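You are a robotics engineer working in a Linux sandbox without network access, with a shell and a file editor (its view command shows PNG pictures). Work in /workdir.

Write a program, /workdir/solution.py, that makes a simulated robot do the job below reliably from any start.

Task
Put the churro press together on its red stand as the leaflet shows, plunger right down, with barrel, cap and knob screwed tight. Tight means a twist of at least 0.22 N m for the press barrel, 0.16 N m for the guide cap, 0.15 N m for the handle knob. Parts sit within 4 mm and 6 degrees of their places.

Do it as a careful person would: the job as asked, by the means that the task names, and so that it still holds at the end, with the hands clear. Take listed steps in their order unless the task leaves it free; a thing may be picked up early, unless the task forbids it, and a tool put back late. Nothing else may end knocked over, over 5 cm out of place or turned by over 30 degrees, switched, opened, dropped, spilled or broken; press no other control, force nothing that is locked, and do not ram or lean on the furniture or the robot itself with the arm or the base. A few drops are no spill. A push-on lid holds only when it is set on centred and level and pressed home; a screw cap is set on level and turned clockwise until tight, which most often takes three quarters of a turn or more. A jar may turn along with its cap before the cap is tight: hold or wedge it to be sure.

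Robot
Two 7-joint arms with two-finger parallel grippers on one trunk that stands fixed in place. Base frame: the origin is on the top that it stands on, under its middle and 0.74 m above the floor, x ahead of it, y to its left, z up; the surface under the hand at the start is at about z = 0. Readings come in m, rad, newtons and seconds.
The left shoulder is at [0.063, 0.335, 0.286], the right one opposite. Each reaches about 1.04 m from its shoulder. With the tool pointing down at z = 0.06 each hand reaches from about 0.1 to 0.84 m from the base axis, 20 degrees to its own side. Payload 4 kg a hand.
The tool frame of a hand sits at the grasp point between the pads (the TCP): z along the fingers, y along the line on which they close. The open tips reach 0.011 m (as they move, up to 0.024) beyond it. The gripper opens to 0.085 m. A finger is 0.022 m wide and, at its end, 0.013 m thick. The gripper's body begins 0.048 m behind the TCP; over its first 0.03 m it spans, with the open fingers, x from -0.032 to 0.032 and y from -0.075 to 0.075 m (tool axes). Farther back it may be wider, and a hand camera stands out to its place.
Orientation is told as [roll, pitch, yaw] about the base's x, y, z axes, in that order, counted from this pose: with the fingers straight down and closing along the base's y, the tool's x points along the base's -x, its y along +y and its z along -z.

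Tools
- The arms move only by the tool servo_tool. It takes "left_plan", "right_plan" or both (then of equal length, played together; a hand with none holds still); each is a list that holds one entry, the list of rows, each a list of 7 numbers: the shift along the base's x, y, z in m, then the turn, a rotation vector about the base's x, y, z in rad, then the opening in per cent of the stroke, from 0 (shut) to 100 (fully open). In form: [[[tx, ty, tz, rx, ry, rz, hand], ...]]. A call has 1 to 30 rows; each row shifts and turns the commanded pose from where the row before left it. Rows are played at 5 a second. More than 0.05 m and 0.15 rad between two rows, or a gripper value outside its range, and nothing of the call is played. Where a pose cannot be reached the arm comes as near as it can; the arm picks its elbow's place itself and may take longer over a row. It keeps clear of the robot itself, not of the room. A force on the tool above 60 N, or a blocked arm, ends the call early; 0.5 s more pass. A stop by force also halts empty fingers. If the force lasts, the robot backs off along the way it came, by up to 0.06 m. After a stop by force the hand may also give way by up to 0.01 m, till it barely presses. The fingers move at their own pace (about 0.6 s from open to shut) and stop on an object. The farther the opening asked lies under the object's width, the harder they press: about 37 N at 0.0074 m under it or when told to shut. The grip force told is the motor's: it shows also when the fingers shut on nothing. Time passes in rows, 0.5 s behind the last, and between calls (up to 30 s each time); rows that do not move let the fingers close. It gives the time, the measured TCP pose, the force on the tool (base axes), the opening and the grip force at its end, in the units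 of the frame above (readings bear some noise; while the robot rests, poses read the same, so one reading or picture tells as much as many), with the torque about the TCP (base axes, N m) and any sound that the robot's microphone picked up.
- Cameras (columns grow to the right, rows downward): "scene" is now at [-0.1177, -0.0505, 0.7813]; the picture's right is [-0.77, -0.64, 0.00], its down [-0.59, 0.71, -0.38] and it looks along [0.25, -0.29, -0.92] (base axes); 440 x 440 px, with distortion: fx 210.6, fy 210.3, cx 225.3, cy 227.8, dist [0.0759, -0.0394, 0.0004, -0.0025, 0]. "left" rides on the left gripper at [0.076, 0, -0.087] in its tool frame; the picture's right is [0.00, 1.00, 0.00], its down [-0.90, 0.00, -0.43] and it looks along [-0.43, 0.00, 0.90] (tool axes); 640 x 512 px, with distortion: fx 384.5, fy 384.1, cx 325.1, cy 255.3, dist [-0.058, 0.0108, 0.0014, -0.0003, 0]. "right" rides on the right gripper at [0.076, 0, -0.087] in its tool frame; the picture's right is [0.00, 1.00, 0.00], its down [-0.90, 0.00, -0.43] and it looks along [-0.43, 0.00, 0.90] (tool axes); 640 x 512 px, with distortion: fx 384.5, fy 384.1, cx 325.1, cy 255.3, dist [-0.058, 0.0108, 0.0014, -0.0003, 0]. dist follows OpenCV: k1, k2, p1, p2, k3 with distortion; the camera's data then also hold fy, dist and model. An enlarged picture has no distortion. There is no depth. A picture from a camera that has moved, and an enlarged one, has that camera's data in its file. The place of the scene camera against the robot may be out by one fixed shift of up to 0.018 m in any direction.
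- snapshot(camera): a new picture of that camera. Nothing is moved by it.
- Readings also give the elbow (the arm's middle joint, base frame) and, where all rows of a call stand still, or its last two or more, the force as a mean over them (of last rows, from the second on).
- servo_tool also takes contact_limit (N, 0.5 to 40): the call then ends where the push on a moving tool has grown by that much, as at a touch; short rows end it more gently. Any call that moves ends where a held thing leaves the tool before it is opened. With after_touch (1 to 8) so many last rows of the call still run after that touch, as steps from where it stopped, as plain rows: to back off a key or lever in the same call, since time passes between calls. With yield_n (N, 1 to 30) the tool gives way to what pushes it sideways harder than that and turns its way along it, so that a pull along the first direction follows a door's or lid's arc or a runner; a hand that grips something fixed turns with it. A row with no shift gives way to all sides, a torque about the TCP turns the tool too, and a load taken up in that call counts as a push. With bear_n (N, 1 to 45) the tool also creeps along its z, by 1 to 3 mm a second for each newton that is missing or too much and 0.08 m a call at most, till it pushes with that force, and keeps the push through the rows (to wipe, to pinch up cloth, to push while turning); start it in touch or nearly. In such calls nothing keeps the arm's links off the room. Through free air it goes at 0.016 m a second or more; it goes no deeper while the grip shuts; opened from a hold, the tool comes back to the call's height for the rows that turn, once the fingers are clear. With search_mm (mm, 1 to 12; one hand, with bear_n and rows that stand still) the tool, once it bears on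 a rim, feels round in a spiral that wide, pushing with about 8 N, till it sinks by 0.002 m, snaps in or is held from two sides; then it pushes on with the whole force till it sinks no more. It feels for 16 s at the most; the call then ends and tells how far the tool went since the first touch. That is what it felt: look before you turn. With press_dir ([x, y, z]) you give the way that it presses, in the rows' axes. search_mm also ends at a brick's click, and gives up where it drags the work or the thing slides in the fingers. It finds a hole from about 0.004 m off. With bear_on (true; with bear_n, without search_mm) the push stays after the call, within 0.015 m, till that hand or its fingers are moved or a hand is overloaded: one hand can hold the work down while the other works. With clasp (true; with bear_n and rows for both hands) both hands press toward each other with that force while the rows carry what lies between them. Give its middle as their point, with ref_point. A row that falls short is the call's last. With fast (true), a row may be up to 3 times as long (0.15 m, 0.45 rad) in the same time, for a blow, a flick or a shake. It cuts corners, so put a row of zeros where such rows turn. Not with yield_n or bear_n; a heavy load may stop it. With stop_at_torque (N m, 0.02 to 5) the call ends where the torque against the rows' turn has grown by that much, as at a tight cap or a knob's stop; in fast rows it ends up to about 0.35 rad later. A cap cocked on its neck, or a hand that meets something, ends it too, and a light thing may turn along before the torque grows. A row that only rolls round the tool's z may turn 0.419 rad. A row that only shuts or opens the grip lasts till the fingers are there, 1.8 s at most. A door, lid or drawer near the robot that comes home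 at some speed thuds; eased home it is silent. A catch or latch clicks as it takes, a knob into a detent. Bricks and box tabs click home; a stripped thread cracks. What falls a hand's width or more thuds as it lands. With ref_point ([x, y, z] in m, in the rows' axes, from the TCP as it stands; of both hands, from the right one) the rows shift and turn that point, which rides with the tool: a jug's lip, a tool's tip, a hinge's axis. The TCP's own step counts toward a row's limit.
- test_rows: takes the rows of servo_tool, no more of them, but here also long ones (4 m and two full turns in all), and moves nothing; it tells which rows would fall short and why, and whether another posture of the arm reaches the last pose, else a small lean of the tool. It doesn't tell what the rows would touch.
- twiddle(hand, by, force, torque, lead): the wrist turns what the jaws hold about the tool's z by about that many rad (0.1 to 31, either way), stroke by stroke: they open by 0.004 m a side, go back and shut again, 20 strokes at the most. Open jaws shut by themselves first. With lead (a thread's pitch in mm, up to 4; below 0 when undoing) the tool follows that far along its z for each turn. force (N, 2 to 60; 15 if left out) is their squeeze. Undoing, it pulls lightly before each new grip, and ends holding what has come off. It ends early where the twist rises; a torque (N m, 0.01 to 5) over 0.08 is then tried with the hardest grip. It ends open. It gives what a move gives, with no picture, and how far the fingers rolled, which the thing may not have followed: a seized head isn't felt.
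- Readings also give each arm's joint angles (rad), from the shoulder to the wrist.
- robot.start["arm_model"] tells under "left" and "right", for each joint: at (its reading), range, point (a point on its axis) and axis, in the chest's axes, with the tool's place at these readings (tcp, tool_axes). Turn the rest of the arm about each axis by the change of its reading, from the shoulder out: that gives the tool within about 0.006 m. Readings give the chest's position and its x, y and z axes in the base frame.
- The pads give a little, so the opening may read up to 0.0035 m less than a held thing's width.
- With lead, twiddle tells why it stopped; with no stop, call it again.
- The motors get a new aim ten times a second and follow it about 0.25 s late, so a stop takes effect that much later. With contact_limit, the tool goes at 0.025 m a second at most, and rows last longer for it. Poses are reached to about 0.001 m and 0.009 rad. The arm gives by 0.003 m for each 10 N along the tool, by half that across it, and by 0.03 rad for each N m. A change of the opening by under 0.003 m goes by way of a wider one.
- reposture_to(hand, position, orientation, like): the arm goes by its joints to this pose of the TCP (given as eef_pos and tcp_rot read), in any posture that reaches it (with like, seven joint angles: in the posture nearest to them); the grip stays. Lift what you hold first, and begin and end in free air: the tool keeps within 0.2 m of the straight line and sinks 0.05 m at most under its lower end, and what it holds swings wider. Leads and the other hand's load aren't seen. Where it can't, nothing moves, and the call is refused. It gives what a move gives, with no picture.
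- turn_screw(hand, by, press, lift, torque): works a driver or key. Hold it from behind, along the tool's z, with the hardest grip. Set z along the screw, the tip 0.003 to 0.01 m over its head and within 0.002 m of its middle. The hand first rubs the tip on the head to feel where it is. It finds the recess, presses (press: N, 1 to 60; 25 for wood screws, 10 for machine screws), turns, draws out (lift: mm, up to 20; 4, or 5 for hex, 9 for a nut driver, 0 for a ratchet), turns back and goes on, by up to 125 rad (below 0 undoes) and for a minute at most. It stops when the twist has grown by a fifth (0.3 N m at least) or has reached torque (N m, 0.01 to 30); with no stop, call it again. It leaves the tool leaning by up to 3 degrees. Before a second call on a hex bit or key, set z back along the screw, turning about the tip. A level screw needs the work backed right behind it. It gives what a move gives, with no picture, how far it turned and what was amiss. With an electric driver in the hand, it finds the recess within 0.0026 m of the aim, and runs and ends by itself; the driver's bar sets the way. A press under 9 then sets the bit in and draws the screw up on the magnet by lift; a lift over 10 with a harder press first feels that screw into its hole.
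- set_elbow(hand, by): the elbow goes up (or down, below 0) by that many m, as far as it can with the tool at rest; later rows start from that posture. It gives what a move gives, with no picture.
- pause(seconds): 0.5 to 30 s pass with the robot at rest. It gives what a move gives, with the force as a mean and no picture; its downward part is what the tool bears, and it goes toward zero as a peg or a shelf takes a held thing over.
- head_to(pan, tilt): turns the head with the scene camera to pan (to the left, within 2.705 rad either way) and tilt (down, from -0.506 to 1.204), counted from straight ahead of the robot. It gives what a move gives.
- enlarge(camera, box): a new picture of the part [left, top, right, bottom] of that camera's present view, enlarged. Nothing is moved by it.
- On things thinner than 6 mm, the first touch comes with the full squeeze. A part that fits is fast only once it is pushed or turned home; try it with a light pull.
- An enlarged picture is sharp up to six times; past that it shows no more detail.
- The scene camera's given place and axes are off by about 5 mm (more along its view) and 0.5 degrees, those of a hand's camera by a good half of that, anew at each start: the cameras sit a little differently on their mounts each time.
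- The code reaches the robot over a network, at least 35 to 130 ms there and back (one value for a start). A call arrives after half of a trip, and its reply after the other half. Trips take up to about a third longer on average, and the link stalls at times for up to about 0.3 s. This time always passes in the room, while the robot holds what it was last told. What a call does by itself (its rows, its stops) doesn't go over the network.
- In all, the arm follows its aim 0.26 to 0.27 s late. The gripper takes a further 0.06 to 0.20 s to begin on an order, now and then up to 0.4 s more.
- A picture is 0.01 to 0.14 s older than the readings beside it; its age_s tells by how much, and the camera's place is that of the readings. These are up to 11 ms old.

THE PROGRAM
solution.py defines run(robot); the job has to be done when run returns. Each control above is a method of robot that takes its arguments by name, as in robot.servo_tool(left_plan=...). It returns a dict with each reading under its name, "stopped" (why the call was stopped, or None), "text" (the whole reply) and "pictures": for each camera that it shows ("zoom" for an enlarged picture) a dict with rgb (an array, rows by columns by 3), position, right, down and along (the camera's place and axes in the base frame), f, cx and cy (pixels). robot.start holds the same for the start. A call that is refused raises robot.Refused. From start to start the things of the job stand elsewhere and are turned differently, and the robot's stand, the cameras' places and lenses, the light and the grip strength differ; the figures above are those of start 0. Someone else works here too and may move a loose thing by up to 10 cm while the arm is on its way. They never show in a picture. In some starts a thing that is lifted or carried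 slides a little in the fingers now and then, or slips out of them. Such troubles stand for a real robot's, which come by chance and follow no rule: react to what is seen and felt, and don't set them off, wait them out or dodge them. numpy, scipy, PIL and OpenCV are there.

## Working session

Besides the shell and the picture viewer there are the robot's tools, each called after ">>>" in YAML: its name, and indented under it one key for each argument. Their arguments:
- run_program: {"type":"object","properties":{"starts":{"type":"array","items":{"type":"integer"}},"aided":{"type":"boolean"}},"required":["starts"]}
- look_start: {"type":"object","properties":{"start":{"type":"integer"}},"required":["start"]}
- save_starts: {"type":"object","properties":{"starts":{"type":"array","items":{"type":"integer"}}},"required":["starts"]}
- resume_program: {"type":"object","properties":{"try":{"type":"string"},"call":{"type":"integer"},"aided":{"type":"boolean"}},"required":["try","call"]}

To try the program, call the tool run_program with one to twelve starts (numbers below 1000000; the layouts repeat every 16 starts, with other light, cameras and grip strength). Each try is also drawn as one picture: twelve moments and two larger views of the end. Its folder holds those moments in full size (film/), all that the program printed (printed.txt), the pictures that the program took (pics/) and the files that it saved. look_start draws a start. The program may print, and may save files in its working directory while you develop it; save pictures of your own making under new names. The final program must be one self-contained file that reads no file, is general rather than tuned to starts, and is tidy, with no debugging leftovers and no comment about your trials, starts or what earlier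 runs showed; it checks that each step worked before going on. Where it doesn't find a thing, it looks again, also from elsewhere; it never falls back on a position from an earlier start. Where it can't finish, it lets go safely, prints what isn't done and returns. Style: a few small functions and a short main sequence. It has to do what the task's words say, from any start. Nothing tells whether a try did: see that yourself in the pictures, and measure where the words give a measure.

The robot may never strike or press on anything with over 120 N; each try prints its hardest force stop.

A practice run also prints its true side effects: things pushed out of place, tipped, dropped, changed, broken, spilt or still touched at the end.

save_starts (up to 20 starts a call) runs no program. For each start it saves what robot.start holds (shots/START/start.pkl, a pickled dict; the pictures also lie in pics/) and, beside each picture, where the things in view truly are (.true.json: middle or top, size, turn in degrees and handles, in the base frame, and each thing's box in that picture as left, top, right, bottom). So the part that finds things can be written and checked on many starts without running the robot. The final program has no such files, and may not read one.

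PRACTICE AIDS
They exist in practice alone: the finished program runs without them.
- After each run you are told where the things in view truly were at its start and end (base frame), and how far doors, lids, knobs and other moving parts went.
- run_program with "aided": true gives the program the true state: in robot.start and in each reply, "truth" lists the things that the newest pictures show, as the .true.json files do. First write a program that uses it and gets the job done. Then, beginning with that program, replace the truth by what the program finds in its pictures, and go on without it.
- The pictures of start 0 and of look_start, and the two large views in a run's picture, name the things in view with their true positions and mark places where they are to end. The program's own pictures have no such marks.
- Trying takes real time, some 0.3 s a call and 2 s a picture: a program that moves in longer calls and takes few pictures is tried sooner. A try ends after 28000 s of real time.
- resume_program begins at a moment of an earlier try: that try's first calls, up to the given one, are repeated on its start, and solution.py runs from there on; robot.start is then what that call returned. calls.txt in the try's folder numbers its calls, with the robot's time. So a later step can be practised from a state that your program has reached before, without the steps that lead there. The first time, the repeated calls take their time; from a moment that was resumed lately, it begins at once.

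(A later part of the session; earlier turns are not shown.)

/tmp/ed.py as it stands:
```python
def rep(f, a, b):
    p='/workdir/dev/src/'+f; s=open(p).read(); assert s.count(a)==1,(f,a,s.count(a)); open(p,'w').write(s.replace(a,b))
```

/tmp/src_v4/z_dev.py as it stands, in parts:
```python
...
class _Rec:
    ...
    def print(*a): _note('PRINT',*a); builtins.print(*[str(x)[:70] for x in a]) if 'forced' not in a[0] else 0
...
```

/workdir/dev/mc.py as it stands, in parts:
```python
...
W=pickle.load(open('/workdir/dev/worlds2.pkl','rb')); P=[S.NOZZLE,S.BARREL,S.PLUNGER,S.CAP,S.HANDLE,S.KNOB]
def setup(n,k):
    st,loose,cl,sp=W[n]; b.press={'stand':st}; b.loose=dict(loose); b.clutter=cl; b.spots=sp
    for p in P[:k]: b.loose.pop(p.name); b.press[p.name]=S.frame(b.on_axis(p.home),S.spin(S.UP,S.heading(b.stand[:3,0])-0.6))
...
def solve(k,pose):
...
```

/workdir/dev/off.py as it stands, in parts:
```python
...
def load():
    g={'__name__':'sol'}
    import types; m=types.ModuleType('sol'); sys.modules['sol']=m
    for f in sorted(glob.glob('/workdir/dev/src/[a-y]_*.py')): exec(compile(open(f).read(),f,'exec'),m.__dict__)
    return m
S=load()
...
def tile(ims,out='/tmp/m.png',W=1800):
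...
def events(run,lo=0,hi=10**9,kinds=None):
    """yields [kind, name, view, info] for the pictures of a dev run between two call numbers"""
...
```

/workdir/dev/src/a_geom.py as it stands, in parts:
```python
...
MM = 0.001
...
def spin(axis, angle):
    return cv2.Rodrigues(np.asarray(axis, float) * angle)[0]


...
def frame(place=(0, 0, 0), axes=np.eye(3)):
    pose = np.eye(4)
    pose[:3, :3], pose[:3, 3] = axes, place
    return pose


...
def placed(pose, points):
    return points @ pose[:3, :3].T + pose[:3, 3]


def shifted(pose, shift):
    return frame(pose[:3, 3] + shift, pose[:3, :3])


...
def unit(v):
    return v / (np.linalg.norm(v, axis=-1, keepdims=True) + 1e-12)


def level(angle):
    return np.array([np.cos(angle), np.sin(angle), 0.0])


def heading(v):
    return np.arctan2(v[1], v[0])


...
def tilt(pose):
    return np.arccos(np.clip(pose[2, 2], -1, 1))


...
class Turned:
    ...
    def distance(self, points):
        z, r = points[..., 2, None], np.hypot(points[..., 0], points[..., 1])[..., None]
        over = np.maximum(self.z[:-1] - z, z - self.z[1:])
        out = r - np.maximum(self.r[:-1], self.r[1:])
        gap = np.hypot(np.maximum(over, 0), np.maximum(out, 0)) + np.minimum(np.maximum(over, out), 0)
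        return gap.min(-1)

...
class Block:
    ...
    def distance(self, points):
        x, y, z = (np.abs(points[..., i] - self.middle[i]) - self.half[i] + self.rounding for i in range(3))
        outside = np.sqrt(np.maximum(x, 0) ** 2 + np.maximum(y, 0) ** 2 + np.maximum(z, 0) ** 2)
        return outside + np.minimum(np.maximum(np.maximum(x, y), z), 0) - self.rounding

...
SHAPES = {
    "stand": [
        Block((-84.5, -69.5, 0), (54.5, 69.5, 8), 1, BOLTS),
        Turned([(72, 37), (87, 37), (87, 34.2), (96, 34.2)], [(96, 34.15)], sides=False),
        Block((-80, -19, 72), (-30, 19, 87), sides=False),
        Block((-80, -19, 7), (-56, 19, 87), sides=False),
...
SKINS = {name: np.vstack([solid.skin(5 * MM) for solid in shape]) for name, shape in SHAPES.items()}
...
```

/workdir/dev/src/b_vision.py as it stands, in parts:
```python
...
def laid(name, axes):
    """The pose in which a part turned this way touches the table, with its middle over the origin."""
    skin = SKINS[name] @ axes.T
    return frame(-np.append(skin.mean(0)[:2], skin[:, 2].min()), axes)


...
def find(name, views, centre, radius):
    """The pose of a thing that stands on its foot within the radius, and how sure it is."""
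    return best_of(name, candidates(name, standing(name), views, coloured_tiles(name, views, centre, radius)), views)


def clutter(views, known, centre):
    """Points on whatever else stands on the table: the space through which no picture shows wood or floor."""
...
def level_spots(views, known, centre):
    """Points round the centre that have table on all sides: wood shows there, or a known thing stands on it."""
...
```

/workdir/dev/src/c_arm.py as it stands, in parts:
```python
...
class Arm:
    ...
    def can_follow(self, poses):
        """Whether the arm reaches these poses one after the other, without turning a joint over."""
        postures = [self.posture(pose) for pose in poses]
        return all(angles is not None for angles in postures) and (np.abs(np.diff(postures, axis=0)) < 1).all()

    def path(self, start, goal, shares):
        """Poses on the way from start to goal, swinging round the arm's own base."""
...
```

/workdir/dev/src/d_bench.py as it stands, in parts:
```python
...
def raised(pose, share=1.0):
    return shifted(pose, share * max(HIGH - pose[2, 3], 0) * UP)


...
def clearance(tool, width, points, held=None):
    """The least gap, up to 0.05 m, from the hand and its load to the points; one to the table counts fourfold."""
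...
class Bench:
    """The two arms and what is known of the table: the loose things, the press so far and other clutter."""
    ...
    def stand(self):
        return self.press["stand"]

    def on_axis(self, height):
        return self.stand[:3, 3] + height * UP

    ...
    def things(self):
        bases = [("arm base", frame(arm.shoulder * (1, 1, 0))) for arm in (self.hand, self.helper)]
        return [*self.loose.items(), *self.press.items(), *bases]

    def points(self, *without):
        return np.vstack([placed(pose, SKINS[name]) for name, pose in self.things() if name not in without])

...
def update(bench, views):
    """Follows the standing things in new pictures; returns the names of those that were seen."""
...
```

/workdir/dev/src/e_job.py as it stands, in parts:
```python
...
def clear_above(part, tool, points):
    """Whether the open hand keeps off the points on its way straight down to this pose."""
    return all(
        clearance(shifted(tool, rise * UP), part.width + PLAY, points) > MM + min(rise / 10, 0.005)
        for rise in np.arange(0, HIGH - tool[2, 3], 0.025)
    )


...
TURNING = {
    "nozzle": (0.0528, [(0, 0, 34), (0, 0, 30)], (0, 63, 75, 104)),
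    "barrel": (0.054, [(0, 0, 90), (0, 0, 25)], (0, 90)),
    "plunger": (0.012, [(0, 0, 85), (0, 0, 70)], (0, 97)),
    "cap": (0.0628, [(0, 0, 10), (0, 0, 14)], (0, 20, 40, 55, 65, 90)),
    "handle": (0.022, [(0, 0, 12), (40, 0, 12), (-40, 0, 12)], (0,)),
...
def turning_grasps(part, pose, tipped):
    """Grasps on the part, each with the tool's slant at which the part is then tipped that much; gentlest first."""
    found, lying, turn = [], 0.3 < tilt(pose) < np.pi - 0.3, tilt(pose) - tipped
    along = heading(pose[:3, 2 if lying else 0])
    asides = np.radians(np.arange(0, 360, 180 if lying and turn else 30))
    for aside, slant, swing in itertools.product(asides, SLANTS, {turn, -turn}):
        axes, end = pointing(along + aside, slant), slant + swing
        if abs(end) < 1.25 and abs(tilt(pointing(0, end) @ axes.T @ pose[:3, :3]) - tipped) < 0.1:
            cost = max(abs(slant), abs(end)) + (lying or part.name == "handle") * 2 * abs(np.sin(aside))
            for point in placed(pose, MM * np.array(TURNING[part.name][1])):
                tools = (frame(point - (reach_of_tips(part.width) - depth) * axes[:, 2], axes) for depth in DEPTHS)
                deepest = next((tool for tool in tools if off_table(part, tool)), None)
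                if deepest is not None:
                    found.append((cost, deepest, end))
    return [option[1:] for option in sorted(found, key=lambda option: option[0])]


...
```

```bash
cd /workdir; ls runs | tail -30; grep -n -E "DROP|PRINT|search|== turn|close|find plunger" runs/028_start153/notes.txt | cut -c1-260 | head -50; echo; grep -n -E "DROP|PRINT|search|== turn|close " runs/028_start156/notes.txt | cut -c1-260 | head -40; cat dev/mc.py; cat dev/off.py
```

```text
026_start130
026_start131
026_start132
026_start133
026_start134
026_start135
027_start136
027_start137
027_start138
027_start139
027_start140
027_start141
027_start142
027_start143
027_start144
027_start145
027_start146
027_start147
028_start148
028_start149
028_start150
028_start151
028_start152
028_start153
028_start154
028_start155
028_start156
028_start157
028_start158
028_start159
8:  31   59.5 find plunger 0.62 ('[ 166.5 -325.8    0. ] ax [0. 0.] yaw 0', 0)
9:  31   59.5 find plunger 0.62 ('[ 166.5 -325.8    0. ] ax [0. 0.] yaw 0', 0)
10:  31   59.5 find plunger 0.62 ('[ 166.6 -325.8    0.5] ax [-0.1  0. ] yaw 0', 0)
25:  39    0.0 close nozzle 0.58 [0.6] moved [-0.  -0.5] [  97.9 -635.2    0. ] ax [0. 0.] yaw -0 None
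30:  48   95.8 PRINT nozzle: a move was stopped: stopped in row 6 (right hand): the held thing left the tool; the commanded pose is now the measured one
37:  89    0.0 search nozzle [ 116.2 -639.9    8.5] ax [34.6 25.6] yaw 125 tilt 49 mid [ 131. -629.   25.] None
39:  89    0.0 == turn nozzle from tilt 49 slant 0 to [ -10.8 -745.9    8.3] ax [ 34.4 -25.9] yaw 52 tilt 49 end slant 0 cpu 51
40:  94    0.0 close nozzle 0.5 [0.53] moved [-0.1  0. ] [ 116.  -639.9    8.5] ax [34.7 25.4] yaw 125 None
44: 100  203.8 PRINT nozzle: a move was stopped: stopped in row 23 (right hand): the held thing left the tool; the commanded pose is now the measured one
51: 141    0.0 search nozzle [ 236.6 -759.2    9.9] ax [  8.3 -50.4] yaw 9 tilt 63 mid [ 240. -781.   21.] None
53: 141    0.0 == turn nozzle from tilt 63 slant 10 to [ 217.5 -789.6    0. ] ax [-0. -0.] yaw -71 tilt 0 end slant 53 cpu 68
54: 146    0.0 close nozzle 0.55 [0.56] moved [ 0.2 -0.1] [ 236.9 -759.3    9.9] ax [  8.1 -50.4] yaw 9 None
63: 191    0.0 search nozzle [ 215.2 -789.9    0. ] ax [0. 0.] yaw -0 tilt 0 mid [ 215. -790.   24.] None
65: 194    0.0 close nozzle 0.54 [0.58] moved [-0.1 -0. ] [ 215.1 -789.9    0. ] ax [0. 0.] yaw -0 None
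76: 223    0.0 close barrel 0.52 [0.6] moved [ 0.  -0.2] [ 119.1 -733.6    0. ] ax [0. 0.] yaw 0 None
96: 296    0.0 close plunger 0.59 [0.6] moved [-0.  -0.2] [ 166.6 -325.8    0. ] ax [0. 0.] yaw 0 None
101: 306  614.0 PRINT plunger: a move was stopped: stopped in row 13 (right hand): the held thing left the tool; the commanded pose is now the measured one
104: 337    0.0 find plunger 0.5 ('[ 185.4 -330.5   24.5] ax [-30.6  47.9] yaw -147', 97)
105: 337    0.0 find plunger 0.49 ('[ 185.8 -330.6   25.1] ax [-31.6  47.4] yaw -146', 96)
106: 346    0.0 find plunger 0.4 ('[ 185.5 -331.    24.5] ax [-30.8  47.8] yaw -147', 97)
107: 346    0.0 find plunger 0.41 ('[ 185.5 -331.    24.7] ax [-31.   47.6] yaw -147', 98)
108: 346    0.0 search plunger [ 185.5 -331.    24.5] ax [-30.8  47.8] yaw -147 tilt 97 mid [ 141. -262.   14.] None
110: 346    0.0 == turn plunger from tilt 97 slant 35 to [  15.9 -760.7   24.5] ax [48.7 29.4] yaw 121 tilt 97 end slant 35 cpu 132
111: 351    0.0 PRINT plunger: the plunger is no longer where it was seen
113: 375    0.0 find plunger 0.5 ('[ 185.2 -330.6   24.5] ax [-30.7  47.9] yaw -147', 97)
114: 375    0.0 find plunger 0.49 ('[ 185.6 -330.8   25.3] ax [-31.8  47.3] yaw -146', 96)
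115: 384    0.0 find plunger 0.39 ('[ 185.2 -330.7   24.5] ax [-30.8  47.8] yaw -147', 97)
116: 384    0.0 find plunger 0.41 ('[ 184.6 -330.3   23.5] ax [-30.9  47.6] yaw -147', 98)
117: 384    0.0 search plunger [ 185.2 -330.7   24.5] ax [-30.8  47.8] yaw -147 tilt 97 mid [ 141. -261.   14.] None
119: 384    0.0 == turn plunger from tilt 97 slant 35 to [  15.9 -760.7   24.5] ax [48.7 29.4] yaw 121 tilt 97 end slant 35 cpu 167
120: 389    0.0 PRINT plunger: the plunger is no longer where it was seen
122: 414    0.0 find plunger 0.5 ('[ 185.3 -330.7   24.5] ax [-30.7  47.9] yaw -147', 97)
123: 414    0.0 find plunger 0.5 ('[ 185.6 -330.7   25.1] ax [-31.6  47.4] yaw -146', 96)
124: 423    0.0 find plunger 0.41 ('[ 185.3 -331.    24.5] ax [-30.8  47.8] yaw -147', 97)
125: 423    0.0 find plunger 0.41 ('[ 185.4 -331.    24.9] ax [-30.9  47.6] yaw -147', 98)
126: 423    0.0 search plunger [ 185.3 -331.    24.5] ax [-30.8  47.8] yaw -147 tilt 97 mid [ 141. -262.   14.] None
128: 423    0.0 == turn plunger from tilt 97 slant 35 to [  15.9 -760.7   24.5] ax [48.7 29.4] yaw 121 tilt 97 end slant 35 cpu 206
129: 428    0.0 PRINT plunger: the plunger is no longer where it was seen
131: 453    0.0 find plunger 0.5 ('[ 185.5 -330.5   24.5] ax [-30.6  47.9] yaw -147', 97)
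132: 453    0.0 find plunger 0.49 ('[ 185.8 -330.6   25. ] ax [-31.8  47.3] yaw -146', 96)
133: 462    0.0 find plunger 0.39 ('[ 185.6 -330.9   24.5] ax [-30.8  47.8] yaw -147', 97)
134: 462    0.0 find plunger 0.4 ('[ 185.5 -330.8   24.7] ax [-30.8  47.7] yaw -147', 97)
135: 462    0.0 search plunger [ 185.6 -330.9   24.5] ax [-30.8  47.8] yaw -147 tilt 97 mid [ 141. -262.   14.] None
137: 462    0.0 == turn plunger from tilt 97 slant 35 to [  15.9 -760.7   24.5] ax [48.7 29.4] yaw 121 tilt 97 end slant 35 cpu 245
138: 467    0.0 PRINT plunger: the plunger is no longer where it was seen
140: 492    0.0 find plunger 0.49 ('[ 185.4 -330.3   24.5] ax [-30.8  47.8] yaw -147', 97)
141: 492    0.0 find plunger 0.48 ('[ 185.7 -330.5   25.1] ax [-31.8  47.2] yaw -146', 96)
142: 501    0.0 find plunger 0.4 ('[ 185.3 -330.9   24.5] ax [-30.8  47.8] yaw -147', 97)
143: 501    0.0 find plunger 0.41 ('[ 185.5 -331.    25.1] ax [-30.9  47.6] yaw -147', 98)
144: 501    0.0 search plunger [ 185.3 -330.9   24.5] ax [-30.8  47.8] yaw -147 tilt 97 mid [ 141. -262.   14.] None

25:  39    0.0 close nozzle 0.58 [0.59] moved [ 0.2 -0.1] [ 149.7 -723.1    0. ] ax [0. 0.] yaw -0 None
36:  76    0.0 close barrel 0.56 [0.59] moved [ 0.2 -0.1] [  26.5 -653.4    0. ] ax [0. 0.] yaw 0 None
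56: 148    0.0 close plunger 0.66 [0.68] moved [-0.3  0.3] [   8.7 -507.8    0. ] ax [0. 0.] yaw -0 None
61: 159  308.4 PRINT plunger: a move was stopped: stopped in row 1 (right hand): the held thing left the tool; the commanded pose is now the measured one
68: 201    0.0 search plunger [  31.9 -534.    24.5] ax [ 34.9 -44.9] yaw 38 tilt 97 mid [  82. -599.   14.] None
70: 201    0.0 PRINT plunger: there is no room to grip the plunger
80: 264    0.0 search plunger [  31.5 -534.7   24.5] ax [ 37.9 -42.4] yaw 42 tilt 97 mid [  86. -596.   14.] None
82: 264    0.0 PRINT plunger: there is no room to grip the plunger
88: 297    0.0 search plunger [  31.7 -534.9   24.8] ax [ 37.  -43.6] yaw 40 tilt 94 mid [  85. -598.   19.] None
90: 297    0.0 PRINT plunger: there is no room to grip the plunger
96: 330    0.0 search plunger [  31.9 -534.3   24.5] ax [ 36.2 -43.8] yaw 40 tilt 97 mid [  84. -598.   14.] None
98: 330    0.0 PRINT plunger: there is no room to grip the plunger
104: 363    0.0 search plunger [  31.7 -534.4   24.5] ax [ 36.3 -43.8] yaw 40 tilt 97 mid [  84. -598.   14.] None
106: 363    0.0 PRINT plunger: there is no room to grip the plunger
112: 396    0.0 search plunger [  31.7 -533.8   24.5] ax [ 34.9 -44.9] yaw 38 tilt 97 mid [  82. -599.   14.] None
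114: 396    0.0 PRINT plunger: there is no room to grip the plunger
124: 460    0.0 search plunger [  31.7 -534.6   24.8] ax [ 37.1 -43.5] yaw 40 tilt 93 mid [  86. -598.   20.] None
126: 460    0.0 PRINT plunger: there is no room to grip the plunger
128: 463 1044.6 PRINT not done: plunger, cap, handle, knob (the plunger could not be put in)
import sys; sys.path.insert(0,'/workdir/dev')
from off import *
from collections import Counter,defaultdict
np.set_printoptions(suppress=True,linewidth=200)
class R: pass
R.start=pickle.load(open(sorted(glob.glob('/workdir/shots/*/start.pkl'))[0],'rb'))
b=S.Bench(R); h=b.hand
W=pickle.load(open('/workdir/dev/worlds2.pkl','rb')); P=[S.NOZZLE,S.BARREL,S.PLUNGER,S.CAP,S.HANDLE,S.KNOB]
def setup(n,k):
    st,loose,cl,sp=W[n]; b.press={'stand':st}; b.loose=dict(loose); b.clutter=cl; b.spots=sp
    for p in P[:k]: b.loose.pop(p.name); b.press[p.name]=S.frame(b.on_axis(p.home),S.spin(S.UP,S.heading(b.stand[:3,0])-0.6))
def random_pose(rng,n,k,tipped):
    p=P[k]; home=W[n][1][p.name][:3,3]*(1,1,0); pts=np.vstack([b.points(p.name),b.clutter])
    for _ in range(200):
        c=home+rng.uniform(0,1)**3*(b.on_axis(0)-home)+rng.uniform(0,0.1)*S.level(rng.uniform(0,7))
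        pose=S.shifted(S.laid(p.name,S.spin(S.UP,rng.uniform(0,7))@S.spin(S.X,np.radians(tipped))),c)
        if S.distance(S.SHAPES[p.name],pose,pts).min()>0.003 and np.linalg.norm((b.spots-c)[:,:2],axis=1).min()<0.045 and S.distance(S.SHAPES['stand'],b.stand,S.placed(pose,S.SKINS[p.name])).min()>0.001 and np.linalg.norm((c-h.shoulder)[:2])>0.07: return pose
def solve(k,pose):
    p=P[k]; trail=[]
    for r in range(5):
        b.loose[p.name]=pose
        if S.choose_grasp(b,p) is not None: return trail,True
        if p.name not in S.TURNING: return trail,False
        q=S.replace(p,width=S.TURNING[p.name][0],grip=0.01)
        try: g,goal=S.plan_turn(b,q)
        except S.Failed: return trail,False
        t=round(np.degrees(S.tilt(goal))); trail.append(t)
        settle={'cap':0 if t<=66 else 127 if t<170 else t,'nozzle':63 if t==75 else t,'knob':67 if t==80 else t}.get(p.name,t)
        pose=goal if settle==t else S.shifted(S.laid(p.name,S.spin(S.UP,S.heading(goal[:3,2]))@S.spin(S.Y,np.radians(settle))),S.placed(goal,S.SKINS[p.name]).mean(0)*(1,1,0))
    return trail,False
if __name__=='__main__':
    rng=np.random.default_rng(int(sys.argv[1])); res=defaultdict(Counter); tm=defaultdict(list); fails=[]; t00=time.time()
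    for n in list(W)*9:
        if time.time()-t00>float(sys.argv[2]): break
        for k in map(int,sys.argv[3]):
            p=P[k]
            for tipped in (0,)+S.RESTING_TILTS[p.name]:
                setup(n,k); pose=random_pose(rng,n,k,tipped)
                if pose is None: continue
                t0=time.time(); trail,ok=solve(k,pose); tm[p.name,tipped].append(time.time()-t0)
                res[p.name,tipped][(tuple(trail) if ok else ('FAIL',*trail))]+=1
                if not ok: fails.append((n,k,tipped,pose))
    for key in res: print(key,dict(res[key].most_common()),'t mean/max',np.mean(tm[key]).round(1),np.max(tm[key]).round(1))
    pickle.dump(fails,open(f'/tmp/fails{sys.argv[1]}.pkl','wb'))
import sys,pickle,glob,time,numpy as np,cv2,os
def load():
    g={'__name__':'sol'}
    import types; m=types.ModuleType('sol'); sys.modules['sol']=m
    for f in sorted(glob.glob('/workdir/dev/src/[a-y]_*.py')): exec(compile(open(f).read(),f,'exec'),m.__dict__)
    return m
S=load()
NAMES={'star nozzle':'nozzle','press barrel':'barrel','plunger':'plunger','guide cap':'cap','cross handle':'handle','handle knob':'knob','nozzle rest':'rest'}
from scipy.spatial.transform import Rotation as Rot
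def toolT(r,h='right'): return S.frame(r[h+'_eef_pos'],Rot.from_euler('xyz',r[h+'_tcp_rot']).as_matrix()@np.diag([-1.,1,-1]))
def views_of(run,h='right',m=None):
    L=pickle.load(open(glob.glob(f'/workdir/runs/{run}*/log.pkl')[0],'rb')); mount=S.Camera(); V=[];T={};last=None
    if m is not None: mount.mount=m
    for n,k,r in L:
        if h+'_eef_pos' in r: last=r
        for t in r.get('truth',[]): T.setdefault(NAMES.get(t['name'],t['name']),t)
        if h in r.get('pictures',{}) and last is not None:
            v=S.View(r['pictures'][h],toolT(last,h),last[h+'_width'],mount); v.truth={NAMES.get(t['name'],t['name']):t for t in r.get('truth',[])}; V.append(v)
    return V,T
def tpose(t): return S.frame([t['centre'][0],t['centre'][1],t['foot_top_z'][0]],S.spin(S.UP,np.radians(t['yaw'])))
def draw(v,things,scale=2,box=None):
    im=v.rgb.copy(); im[v.clear==0]=im[v.clear==0]//2+np.array([0,60,0],np.uint8)
    im=cv2.resize(im,None,fx=scale,fy=scale,interpolation=cv2.INTER_CUBIC); allp=[]
    for name,pose in things:
        P,uv,_=v.outline(name,pose,0.003); allp.append(uv)
        for u in ((uv+.5)*scale-.5):
            if abs(u).max()<1e4: cv2.circle(im,tuple(int(x*16) for x in u),14,(0,255,255),-1,cv2.LINE_AA,4)
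    if box:
        c=(np.vstack(allp).min(0)+np.vstack(allp).max(0))/2*scale
        im=cv2.getRectSubPix(im,(box,box),(float(c[0]),float(c[1])))
    return im
def tile(ims,out='/tmp/m.png',W=1800):
    rows=[[]];w=0
    for i in ims:
        if w+i.shape[1]>W and rows[-1]: rows.append([]);w=0
        rows[-1].append(i);w+=i.shape[1]
    H=sum(max(i.shape[0] for i in r) for r in rows); M=np.zeros((H,max(sum(i.shape[1] for i in r) for r in rows),3),np.uint8);y=0
    for r in rows:
        x=0
        for i in r: M[y:y+i.shape[0],x:x+i.shape[1]]=i;x+=i.shape[1]
        y+=max(i.shape[0] for i in r)
    cv2.imwrite(out,M[...,::-1])
RUNS=[os.path.basename(d) for d in sorted(glob.glob('/workdir/runs/018*')+glob.glob('/workdir/runs/020*'))]
def ring_of(T):
    y=T['rest']['centre'][1]; return np.array([0.158,-0.55,0]) if y<-0.6 else np.array([0.208,-0.25 if y>-0.4 else -0.30,0])
def calibrated(run):
    pose,m=pickle.load(open('/workdir/dev/cal.pkl','rb'))[run]; V,T=views_of(run,m=m)
    return V,T,pose
def events(run,lo=0,hi=10**9,kinds=None):
    """yields [kind, name, view, info] for the pictures of a dev run between two call numbers"""
    L=pickle.load(open(glob.glob(f'/workdir/runs/{run}*/log.pkl')[0],'rb')); cam=S.Camera(); last=None; first=True
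    for n,k,r in L:
        if n=='mount': cam.mount=r['mount']; stand=r['stand']
    for i,(n,k,r) in enumerate(L):
        if 'right_eef_pos' in r: last=r
        if n=='snapshot':
            nxt=next((x for x in L[i+1:i+3] if x[0] in('hold','placed','snapshot')),('look',))
            kind=nxt[0] if nxt[0] in('hold','placed') else 'look'
            want=lo<=i<=hi and (kinds is None or kind in kinds)
            if not(want or cam.wood is None): continue
            v=S.View(r['pictures']['right'],toolT(last),last['right_width'],cam); v.truth={NAMES.get(t['name'],t['name']):t for t in r.get('truth',[])}; v.i=i; v.width=last['right_width']; v.stand=stand
            if not want: continue
            if kind=='look': yield ['look',None,v,None]
            else:
                info=nxt[2]; v.fixed=[(S.SHAPES[a],p) for a,p in info['press'].items() if a!=info['name']]
                yield [kind,info['name'],v,info]
```

```bash
cd /workdir; cat > /tmp/st.py <<'EOF'
import sys; sys.path.insert(0,'/workdir/dev')
from off import *
np.set_printoptions(suppress=True,linewidth=200)
def state(run):
    class R: pass
    R.start=pickle.load(open(sorted(glob.glob('/workdir/shots/*/start.pkl'))[0],'rb'))
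    b=S.Bench(R)
    ev=list(events(run,0,31)); V=[e[2] for e in ev]; st=V[0].stand
    b.press={'stand':st}
    for name in S.LOOSE:
        pose,sure=S.find(name,V[:6],st[:3,3],0.4)
        if sure>S.SURE: b.loose[name]=pose
    known=[(S.SHAPES[n],p) for n,p in b.things()]
    b.clutter=S.clutter(V,known,st[:3,3]); b.spots=S.level_spots(V,known,st[:3,3])
    return b
if __name__=='__main__':
    out={}
    for run in ('028_start153','028_start156'):
        b=state(run); out[run]=(b.stand,b.loose,b.clutter,b.spots); print(run,{k:(v[:3,3]*1e3).round() for k,v in b.loose.items()},b.stand[:3,3],np.degrees(S.heading(b.stand[:3,0])))
    pickle.dump(out,open('/tmp/st.pkl','wb'))
    ev=[e for e in events('028_start156',195,201)]
    ims=[e[2].rgb for e in ev]
    ev=[e for e in events('028_start153',344,351)]
    ims+=[e[2].rgb for e in ev]
    tile(ims,'/tmp/m.png',1930)
EOF
OMP_NUM_THREADS=1 timeout 500 python3 /tmp/st.py
```

```text
028_start153 {'nozzle': array([  98., -635.,    0.]), 'barrel': array([ 119., -734.,    0.]), 'plunger': array([ 167., -326.,    0.]), 'cap': array([ 283., -448.,    0.]), 'handle': array([ 288., -609.,    0.]), 'knob': array([ 123., -395.,    0.]), 'rest': array([ 247., -689.,    0.])} [ 0.15746284 -0.5495985   0.        ] 0.003697133113207736
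028_start156 {'nozzle': array([ 149., -723.,    0.]), 'barrel': array([  26., -653.,    0.]), 'plunger': array([   9., -508.,    0.]), 'cap': array([ 266., -357.,    0.]), 'handle': array([ 331., -574.,    0.]), 'knob': array([ 185., -414.,    0.]), 'rest': array([ 248., -690.,    0.])} [ 0.15831327 -0.55005666  0.        ] -0.004869427984931477
```

View /tmp/m.png

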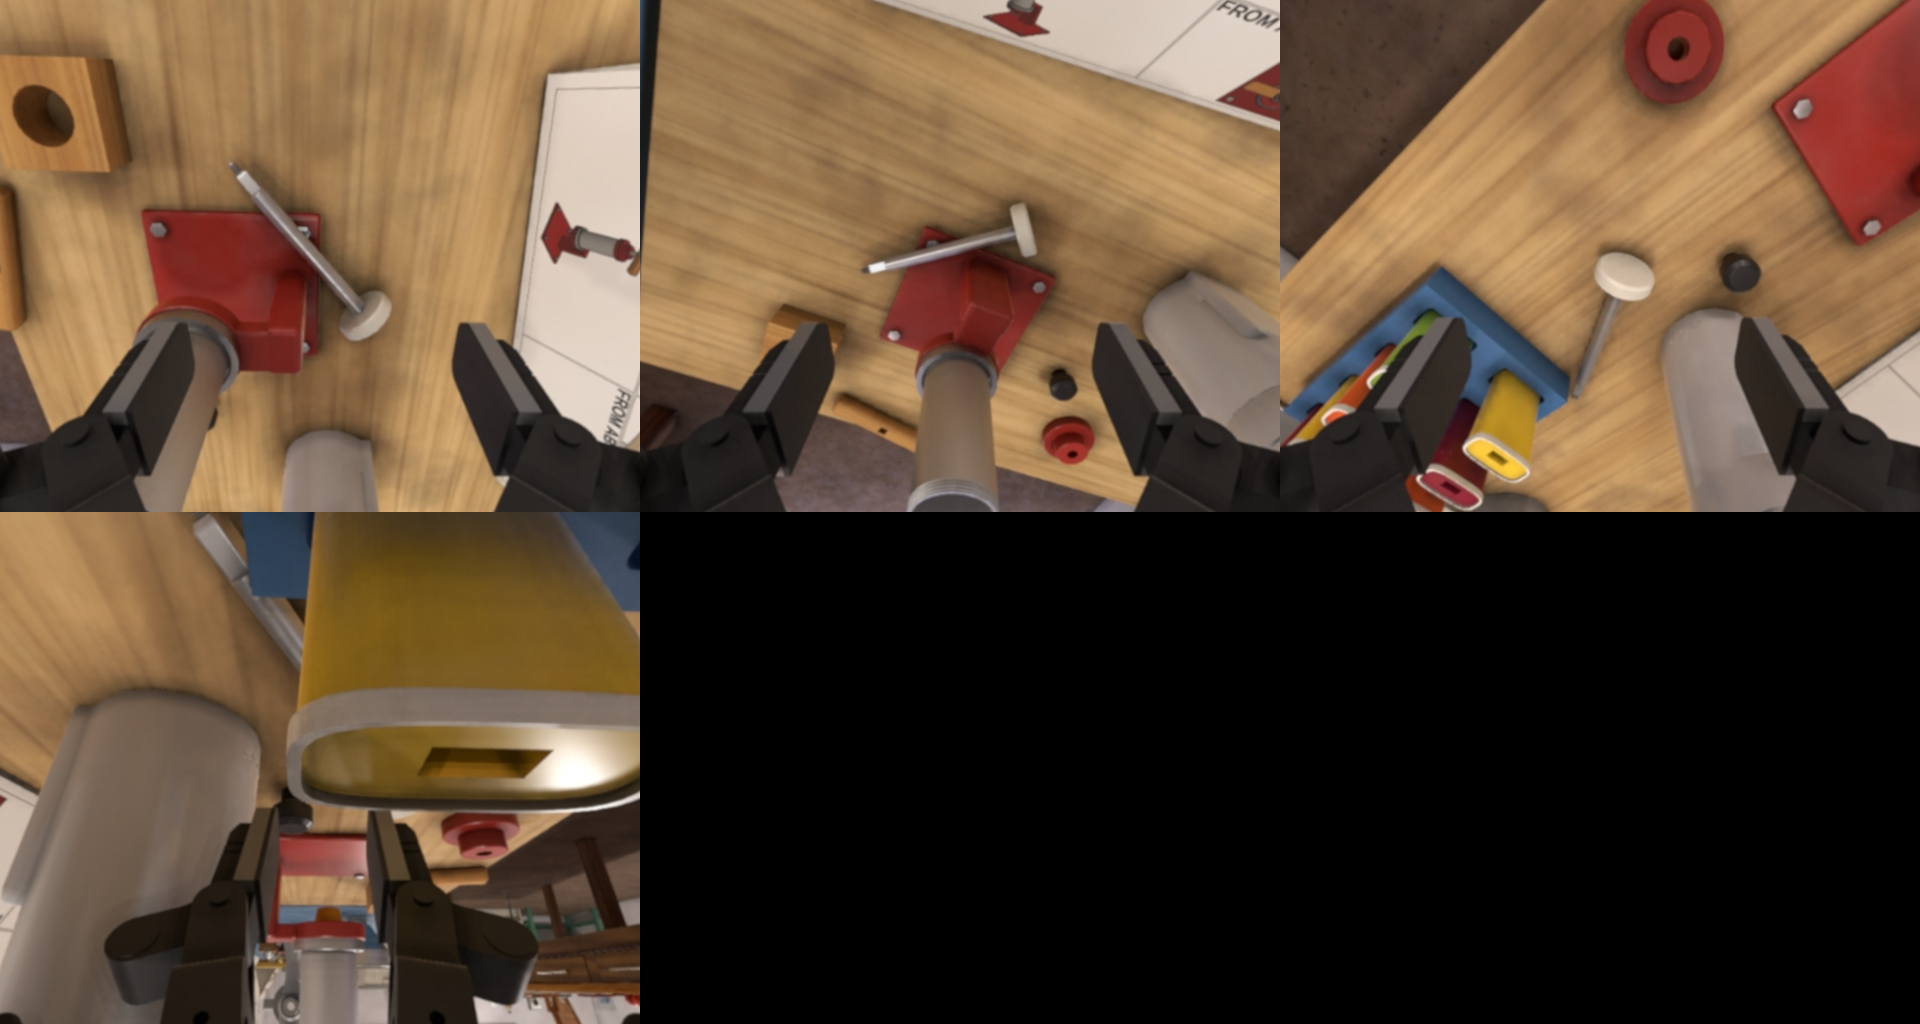

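```bash
cd /workdir; for d in runs/02[4-8]_*; do [ -f $d/notes.txt ] || continue; grep -q DROP $d/notes.txt && continue; grep -E "PRINT|  search |0 search |== turn" $d/notes.txt | sed -E 's/a move was stopped: stopped in row//; s/\(right hand\): the held thing left the tool.*/LEFT/; s/ax \[[^]]*\] yaw [-0-9]+//; s/None//' | awk -v d=$(basename $d) '{ $2=""; printf "%s %s\n", d, $0}' | cut -c1-150 | head -12; done | head -150
```

```text
026_start124 42  PRINT nozzle: the hand touched something on its way down to the nozzle
026_start124 94  PRINT barrel: 6 LEFT
026_start124 134  search barrel [ 27.4 -652.5 0. ] tilt 0 mid [ 27. -652. 57.]
026_start126 78  PRINT barrel: 6 LEFT
026_start126 120  search barrel [ 116. -494. 0.] tilt 0 mid [ 116. -494. 57.]
026_start127 156  PRINT plunger: 6 LEFT
026_start127 196  search plunger [ 65.7 -128.2 0. ] tilt 0 mid [ 66. -128. 83.]
026_start127 212  PRINT plunger: 10 LEFT
026_start127 254  search plunger [ 88.7 -133.3 0. ] tilt 0 mid [ 89. -133. 83.]
026_start128 43  PRINT nozzle: the fingers are 0 mm apart, so the nozzle is not held properly
026_start128 168  PRINT plunger: 8 (right hand): the force on the tool passed its limit at 62 N (the readings are from after the stop); the commanded 
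026_start128 216  search plunger [179.3 -82.5 0. ] tilt 0 mid [179. -82. 83.]
026_start129 201  PRINT plunger: the right hand does not reach [ 0.163 -0.562 0.36 ]
026_start129 244  search plunger [ -3.1 -456.4 0. ] tilt 0 mid [ -3. -456. 83.]
026_start129 290  PRINT cap: the fingers are 0 mm apart, so the cap is not held properly
026_start129 384  PRINT handle: 6 LEFT
026_start129 426  search handle [ 200.9 -346.7 0. ] tilt 0 mid [ 201. -347. 10.]
026_start129 486  PRINT knob: 9 LEFT
026_start129 585  PRINT knob: the knob is nowhere to be seen
026_start129 685  PRINT knob: the knob is nowhere to be seen
026_start129 776  PRINT knob: the knob is nowhere to be seen
026_start129 868  PRINT knob: the knob is nowhere to be seen
026_start129 960  PRINT knob: the knob is nowhere to be seen
026_start129 1053  PRINT knob: the knob is nowhere to be seen
026_start131 86  PRINT barrel: 6 LEFT
026_start131 125  search barrel [ 13.8 -640.3 0. ] tilt 0 mid [ 14. -640. 57.]
026_start131 317  PRINT handle: 12 LEFT
026_start131 358  search handle [ 266. -464.6 0. ] tilt 0 mid [ 266. -465. 9.]
026_start132 186  PRINT cap: the hand touched something on its way down to the cap
026_start134 197  PRINT cap: the fingers are 0 mm apart, so the cap is not held properly
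026_start135 310  PRINT knob: 9 LEFT
026_start135 352  search knob [ 91.1 -149. 0. ] tilt 0 mid [ 91. -149. 14.]
027_start137 264  PRINT handle: the fingers are 0 mm apart, so the handle is not held properly
027_start139 42  PRINT nozzle: the fingers are 0 mm apart, so the nozzle is not held properly
027_start139 59  PRINT nozzle: 6 LEFT
027_start139 100  search nozzle [ 182.8 -811.2 0. ] tilt 0 mid [ 183. -811. 24.]
027_start139 115  PRINT nozzle: 14 LEFT
027_start139 156  search nozzle [ 196.3 -696.2 1.3] tilt 7 mid [ 193. -696. 26.]
027_start139 317  PRINT cap: 6 LEFT
027_start139 358  search cap [ 172.9 -288. 0. ] tilt 0 mid [ 173. -288. 14.]
027_start142 47  PRINT nozzle: 6 LEFT
027_start142 85  search nozzle [ 71.6 -230. 0. ] tilt 0 mid [ 72. -230. 24.]
027_start143 199  PRINT cap: the fingers are 0 mm apart, so the cap is not held properly
027_start145 188  PRINT cap: the hand touched something on its way down to the cap
028_start150 206  PRINT cap: 6 LEFT
028_start150 247  search cap [ 326.2 -209.4 0. ] tilt 0 mid [ 326. -209. 14.]
028_start151 87  PRINT barrel: 8 LEFT
028_start151 129  search barrel [ 185.1 -389. 0. ] tilt 0 mid [ 185. -389. 57.]
028_start151 378  PRINT knob: the fingers are 0 mm apart, so the knob is not held properly
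028_start152 83  PRINT barrel: 6 LEFT
028_start152 126  search barrel [ 188.3 -482. 0. ] tilt 0 mid [ 188. -482. 57.]
028_start152 260  PRINT cap: 11 LEFT
028_start152 303  search cap [ 304.6 -126.9 0. ] tilt 0 mid [ 305. -127. 14.]
028_start153 48  PRINT nozzle: 6 LEFT
028_start153 89  search nozzle [ 116.2 -639.9 8.5] tilt 49 mid [ 131. -629. 25.]
028_start153 89  == turn nozzle from tilt 49 slant 0 to [ -10.8 -745.9 8.3] tilt 49 end slant 0 cpu 51
028_start153 100  PRINT nozzle: 23 LEFT
028_start153 141  search nozzle [ 236.6 -759.2 9.9] tilt 63 mid [ 240. -781. 21.]
028_start153 141  == turn nozzle from tilt 63 slant 10 to [ 217.5 -789.6 0. ] tilt 0 end slant 53 cpu 68
028_start153 191  search nozzle [ 215.2 -789.9 0. ] tilt 0 mid [ 215. -790. 24.]
028_start153 306  PRINT plunger: 13 LEFT
028_start153 346  search plunger [ 185.5 -331. 24.5] tilt 97 mid [ 141. -262. 14.]
028_start153 346  == turn plunger from tilt 97 slant 35 to [ 15.9 -760.7 24.5] tilt 97 end slant 35 cpu 132
028_start153 351  PRINT plunger: the plunger is no longer where it was seen
028_start153 384  search plunger [ 185.2 -330.7 24.5] tilt 97 mid [ 141. -261. 14.]
028_start156 159  PRINT plunger: 1 LEFT
028_start156 201  search plunger [ 31.9 -534. 24.5] tilt 97 mid [ 82. -599. 14.]
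028_start156 201  PRINT plunger: there is no room to grip the plunger
028_start156 264  search plunger [ 31.5 -534.7 24.5] tilt 97 mid [ 86. -596. 14.]
028_start156 264  PRINT plunger: there is no room to grip the plunger
028_start156 297  search plunger [ 31.7 -534.9 24.8] tilt 94 mid [ 85. -598. 19.]
028_start156 297  PRINT plunger: there is no room to grip the plunger
028_start156 330  search plunger [ 31.9 -534.3 24.5] tilt 97 mid [ 84. -598. 14.]
028_start156 330  PRINT plunger: there is no room to grip the plunger
028_start156 363  search plunger [ 31.7 -534.4 24.5] tilt 97 mid [ 84. -598. 14.]
028_start156 363  PRINT plunger: there is no room to grip the plunger
028_start156 396  search plunger [ 31.7 -533.8 24.5] tilt 97 mid [ 82. -599. 14.]
028_start157 46  PRINT nozzle: the fingers are 0 mm apart, so the nozzle is not held properly
028_start158 202  PRINT cap: 1 LEFT
028_start158 243  search cap [ 295.3 -162.9 0. ] tilt 0 mid [ 295. -163. 14.]
028_start158 331  PRINT handle: 6 LEFT
028_start158 373  search handle [ 358.1 -314.1 0. ] tilt 0 mid [ 358. -314. 10.]
028_start159 305  PRINT knob: 6 LEFT
028_start159 347  search knob [ 257.8 -147.6 0. ] tilt 0 mid [ 258. -148. 14.]
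```

```bash
cd /workdir; cat > /tmp/t1.py <<'EOF'
import sys; sys.path.insert(0,'/workdir/dev')
from mc import *
ST=pickle.load(open('/tmp/st.pkl','rb')); W.update(ST)
def lying(foot,mid):
    d=S.unit((np.array(mid)-foot)*1e-3); return S.frame(np.array(foot)*1e-3,S.spin(S.UP,S.heading(d))@S.spin(S.Y,np.arccos(d[2])))
cases={'028_start153':lying([185.5,-331,24.5],[141,-262,14]),'028_start156':lying([31.7,-534.9,24.8],[85,-598,19])}
part=S.replace(S.PLUNGER,width=0.012)
for n,pose in cases.items():
    setup(n,2); b.loose['plunger']=pose
    hard=b.points('plunger'); soft=b.clutter
    print(n)
    for z in (25,40,55,70,85,100,115,130,145):
        S.TURNING['plunger']=(0.012,[(0,0,z)],(0,97))
        row=[]
        for tipped in (0,S.tilt(pose)):
            best=(-1,)
            for g,end in S.turning_grasps(part,pose,tipped):
                if not h.can_follow([S.raised(g,s) for s in (0,.2,.5,1)]): continue
                c=[min(S.clearance(S.shifted(g,r*S.UP),0.012+S.PLAY,p)/1 for r in np.arange(0,0.38,0.025)) if len(p) else 1 for p in (hard,soft)]
                ok=S.clear_above(part,g,hard),S.clear_above(part,g,soft)
                best=max(best,(sum(ok)+min(c),ok,np.round(np.array(c)*1e3,1),round(180-np.degrees(S.tilt(g)))),key=lambda t:t[0])
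            row.append(best[1:])
        print(z,row)
EOF
OMP_NUM_THREADS=1 timeout 550 python3 /tmp/t1.py
```

```text
028_start153
25 [(), ((True, True), array([10.8, 10.8]), 30)]
40 [(), ((True, True), array([10.1, 10.1]), 30)]
55 [(), ((True, True), array([8.2, 8.2]), 35)]
70 [(), ((True, False), array([ 8.7, -4. ]), 30)]
85 [(), ((True, False), array([12.7, -6.9]), 35)]
100 [(), ((True, False), array([  7.3, -15.9]), 30)]
115 [(), ()]
130 [(), ()]
145 [(), ()]
028_start156
25 [((False, True), array([-14.8,  17.2]), 35), ((False, True), array([-8.6, 27.9]), 5)]
40 [((False, True), array([-10.1,  13. ]), 35), ((False, True), array([-7.9, 20.6]), 10)]
55 [((False, True), array([-8.9,  8.8]), 35), ((False, True), array([-2.1, 19.5]), 5)]
70 [((False, True), array([-8.3, 13.2]), 25), ((False, True), array([-2.6, 13.2]), 25)]
85 [((False, True), array([-8.3,  7.8]), 30), ((False, True), array([-2.9,  9. ]), 25)]
100 [((False, True), array([-7.8, 10.5]), 30), ((False, True), array([-2.7, 14.1]), 20)]
115 [((False, True), array([-2.4, 13.2]), 30), ((False, True), array([-2.4, 13.2]), 30)]
130 [((False, True), array([-2.5, 10.9]), 25), ((True, True), array([ 2.1, 10.9]), 25)]
145 [((True, True), array([ 3.4, 14. ]), 25), ((True, True), array([10.3, 13.9]), 0)]
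```

```bash
cd /tmp; cat > /tmp/e1.py <<'EOF'
from ed import rep
rep('e_job.py','''    "barrel": (0.054, [(0, 0, 90), (0, 0, 25)], (0, 90)),
    "plunger": (0.012, [(0, 0, 85), (0, 0, 70)], (0, 97)),''','''    "barrel": (0.054, [(0, 0, z) for z in (90, 25, 57, 105, 10)], (0, 90)),
    "plunger": (0.012, [(0, 0, z) for z in (85, 65, 105, 45, 125, 28, 145)], (0, 97)),''')
rep('e_job.py','''            for point in placed(pose, MM * np.array(TURNING[part.name][1])):''','''            for rank, point in enumerate(placed(pose, MM * np.array(TURNING[part.name][1]))):''')
rep('e_job.py','''found.append((cost, deepest, end))''','''found.append((cost + 0.1 * rank, deepest, end))''')
EOF
cat /tmp/ed.py; python3 /tmp/e1.py; cd /workdir; cat > dev/mc2.py <<'EOF'
import sys; sys.path.insert(0,'/workdir/dev')
from mc import *
def toppled(rng,n,k):
    p=P[k]; home=W[n][1][p.name][:3,3]*(1,1,0)
    pts=np.vstack([b.points(p.name),b.clutter]); pts=pts[pts[:,2]>0.013]
    for _ in range(300):
        c=home+rng.uniform(0,1)**4*(b.on_axis(0)-home)+rng.uniform(0,0.04)*S.level(rng.uniform(0,7))
        a=rng.uniform(0,2*np.pi)
        for t,dz in ((97,0),(94,0),(91,0),(100,0.008),(97,0.008)) if k==2 else ((90,0),(86,0),(94,0),(90,0.008)):
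            pose=S.laid(p.name,S.spin(S.UP,a)@S.spin(S.Y,np.radians(t))); pose[:2,3]=c[:2]+(0.015 if k==2 else 0.03)*S.level(a)[:2]; pose[2,3]+=dz
            q=S.placed(pose,S.SKINS[p.name])
            if S.distance(S.SHAPES['stand'],b.stand,q).min()>-0.0005: break
        else: continue
        mid=q.mean(0)
        if S.distance(S.SHAPES[p.name],pose,pts).min()>0.002 and np.linalg.norm((b.spots-mid)[:,:2],axis=1).min()<0.06 and np.linalg.norm((q-h.shoulder)[:,:2],axis=1).min()>0.052: return pose
if __name__=='__main__':
    rng=np.random.default_rng(int(sys.argv[1])); res=defaultdict(Counter); tm=defaultdict(list); fails=[]; t00=time.time()
    for n in list(W)*30:
        if time.time()-t00>float(sys.argv[2]): break
        for k in map(int,sys.argv[3]):
            setup(n,k); pose=toppled(rng,n,k)
            if pose is None: continue
            t0=time.time(); trail,ok=solve(k,pose); tm[k].append(time.time()-t0)
            res[k][(tuple(trail) if ok else ('FAIL',*trail))]+=1
            if not ok: fails.append((n,k,90,pose)); print(n,k,trail,(pose[:3,3]*1e3).round(),(S.placed(pose,np.array([0,0,0.165 if k==2 else .115]))*1e3).round(),(b.stand[:2,3]*1e3).round(),flush=True)
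    for key in res: print(key,dict(res[key].most_common()),'t mean/max',np.mean(tm[key]).round(1),np.max(tm[key]).round(1))
    pickle.dump(fails,open(f'/tmp/fails{sys.argv[1]}.pkl','wb'))
EOF
export OMP_NUM_THREADS=1; (timeout 570 python3 dev/mc2.py 1 420 2 > /tmp/o1.txt 2>&1 &) ; timeout 570 python3 dev/mc2.py 2 420 1 > /tmp/o2.txt 2>&1; sleep 20; cat /tmp/o1.txt /tmp/o2.txt
```

```text
def rep(f, a, b):
    p='/workdir/dev/src/'+f; s=open(p).read(); assert s.count(a)==1,(f,a,s.count(a)); open(p,'w').write(s.replace(a,b))
1 2 [] [  61. -503.   24.] [ 225. -523.   13.] [ 158. -550.]
5 2 [] [ -38. -571.   25.] [  84. -462.    4.] [ 159. -550.]
6 2 [] [  98. -209.   24.] [ 241. -291.   13.] [ 208. -300.]
12 2 [] [   1. -504.   25.] [ 152. -441.    4.] [ 159. -550.]
4 2 [] [ 115. -501.   41.] [ -45. -472.   12.] [ 158. -550.]
7 2 [] [ 129. -200.   41.] [ -33. -182.   12.] [ 208. -250.]
11 2 [] [ -19. -406.   25.] [-163. -328.    4.] [ 158. -550.]
1 2 [] [  27. -494.   25.] [ 140. -375.    4.] [ 158. -550.]
4 2 [] [  27. -436.   25.] [-106. -341.    4.] [ 158. -550.]
9 2 [] [ 180. -348.   25.] [  75. -221.    4.] [ 159. -550.]
11 2 [] [  57. -445.   24.] [ 193. -537.   13.] [ 158. -550.]
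13 2 [] [  64. -418.   25.] [ -91. -364.    4.] [ 157. -549.]
12 2 [] [  -5. -505.   25.] [-164. -542.    4.] [ 159. -550.]
3 2 [] [  22. -462.   25.] [-110. -558.    4.] [ 159. -550.]
4 2 [] [  32. -421.   25.] [ 166. -327.    4.] [ 158. -550.]
7 2 [] [  70. -192.   25.] [-53. -84.   4.] [ 208. -250.]
11 2 [] [ -14. -430.   25.] [-136. -540.    4.] [ 158. -550.]
13 2 [] [  82. -456.   24.] [ 224. -540.   13.] [ 157. -549.]
3 2 [] [  17. -469.   25.] [ 176. -431.    4.] [ 159. -550.]
4 2 [] [ 119. -491.   41.] [ -33. -433.   12.] [ 158. -550.]
7 2 [] [  40. -228.   25.] [ -34. -374.    4.] [ 208. -250.]
10 2 [] [ 101. -242.   24.] [ 264. -263.   13.] [ 207. -300.]
11 2 [] [ -23. -423.   25.] [-128. -549.    4.] [ 158. -550.]
13 2 [] [   6. -403.   25.] [ -44. -247.    4.] [ 157. -549.]
6 2 [] [  64. -195.   25.] [ -87. -258.    4.] [ 208. -300.]
12 2 [] [   4. -514.   25.] [ 115. -394.    4.] [ 159. -550.]
3 2 [] [  50. -489.   24.] [ 193. -570.   13.] [ 159. -550.]
4 2 [] [ 112. -498.   41.] [ 252. -580.   12.] [ 158. -550.]
7 2 [] [  37. -189.   25.] [-68. -63.   4.] [ 208. -250.]
11 2 [] [  60. -442.   24.] [ 197. -534.   13.] [ 158. -550.]
13 2 [] [ 103. -502.   41.] [ -54. -458.   12.] [ 157. -549.]
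6 2 [] [ 100. -207.   25.] [ -59. -246.    4.] [ 208. -300.]
3 2 [] [  36. -431.   25.] [-109. -356.    4.] [ 159. -550.]
4 2 [] [  11. -463.   25.] [-153. -462.    4.] [ 158. -550.]
2 {('FAIL',): 34, (97, 0): 31, (0,): 21, (94, 0): 1, (100, 0): 1} t mean/max 4.9 13.6
0 1 [] [ 158. -440.   27.] [ 254. -377.   35.] [ 208. -301.]
6 1 [] [ 196. -334.   35.] [ 310. -353.   35.] [ 208. -300.]
10 1 [] [  92. -453.   27.] [ -18. -487.   27.] [ 207. -300.]
2 1 [] [ 214. -383.   35.] [ 252. -275.   35.] [ 208. -301.]
10 1 [] [  63. -409.   27.] [  -8. -500.   27.] [ 207. -300.]
2 1 [] [ 144. -391.   27.] [  82. -488.   27.] [ 208. -301.]
7 1 [] [ 224. -319.   35.] [ 263. -211.   35.] [ 208. -250.]
8 1 [] [ 199. -418.   35.] [ 254. -317.   35.] [ 209. -301.]
1 1 [] [ 142. -658.   27.] [  34. -617.   35.] [ 158. -550.]
6 1 [] [ 198. -364.   35.] [ 115. -443.   27.] [ 208. -300.]
8 1 [] [ 162. -468.   27.] [  52. -436.   27.] [ 209. -301.]
5 1 [] [ 126. -616.   35.] [ 215. -543.   35.] [ 159. -550.]
10 1 [] [ 192. -357.   35.] [ 307. -372.   35.] [ 207. -300.]
2 1 [] [ 210. -425.   35.] [ 238. -314.   35.] [ 208. -301.]
7 1 [] [ 161. -392.   27.] [  85. -478.   27.] [ 208. -250.]
6 1 [] [ 146. -428.   27.] [  32. -441.   27.] [ 208. -300.]
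7 1 [] [ 167. -401.   27.] [  95. -491.   27.] [ 208. -250.]
8 1 [] [ 163. -455.   35.] [ 208. -349.   35.] [ 209. -301.]
10 1 [] [ 157. -354.   35.] [  99. -453.   35.] [ 207. -300.]
2 1 [] [ 129. -485.   27.] [  21. -523.   27.] [ 208. -301.]
8 1 [] [ 211. -418.   35.] [ 291. -336.   35.] [ 209. -301.]
10 1 [] [ 119. -411.   35.] [ 207. -337.   35.] [ 207. -300.]
14 1 [] [ 124. -414.   35.] [ 206. -333.   35.] [ 208. -301.]
6 1 [] [ 157. -433.   27.] [  76. -514.   27.] [ 208. -300.]
14 1 [] [  82. -443.   27.] [ -25. -399.   27.] [ 208. -301.]
7 1 [] [ 166. -404.   27.] [  96. -495.   27.] [ 208. -250.]
1 {(0,): 87, (90, 0): 56, ('FAIL',): 26} t mean/max 2.5 74.4
```

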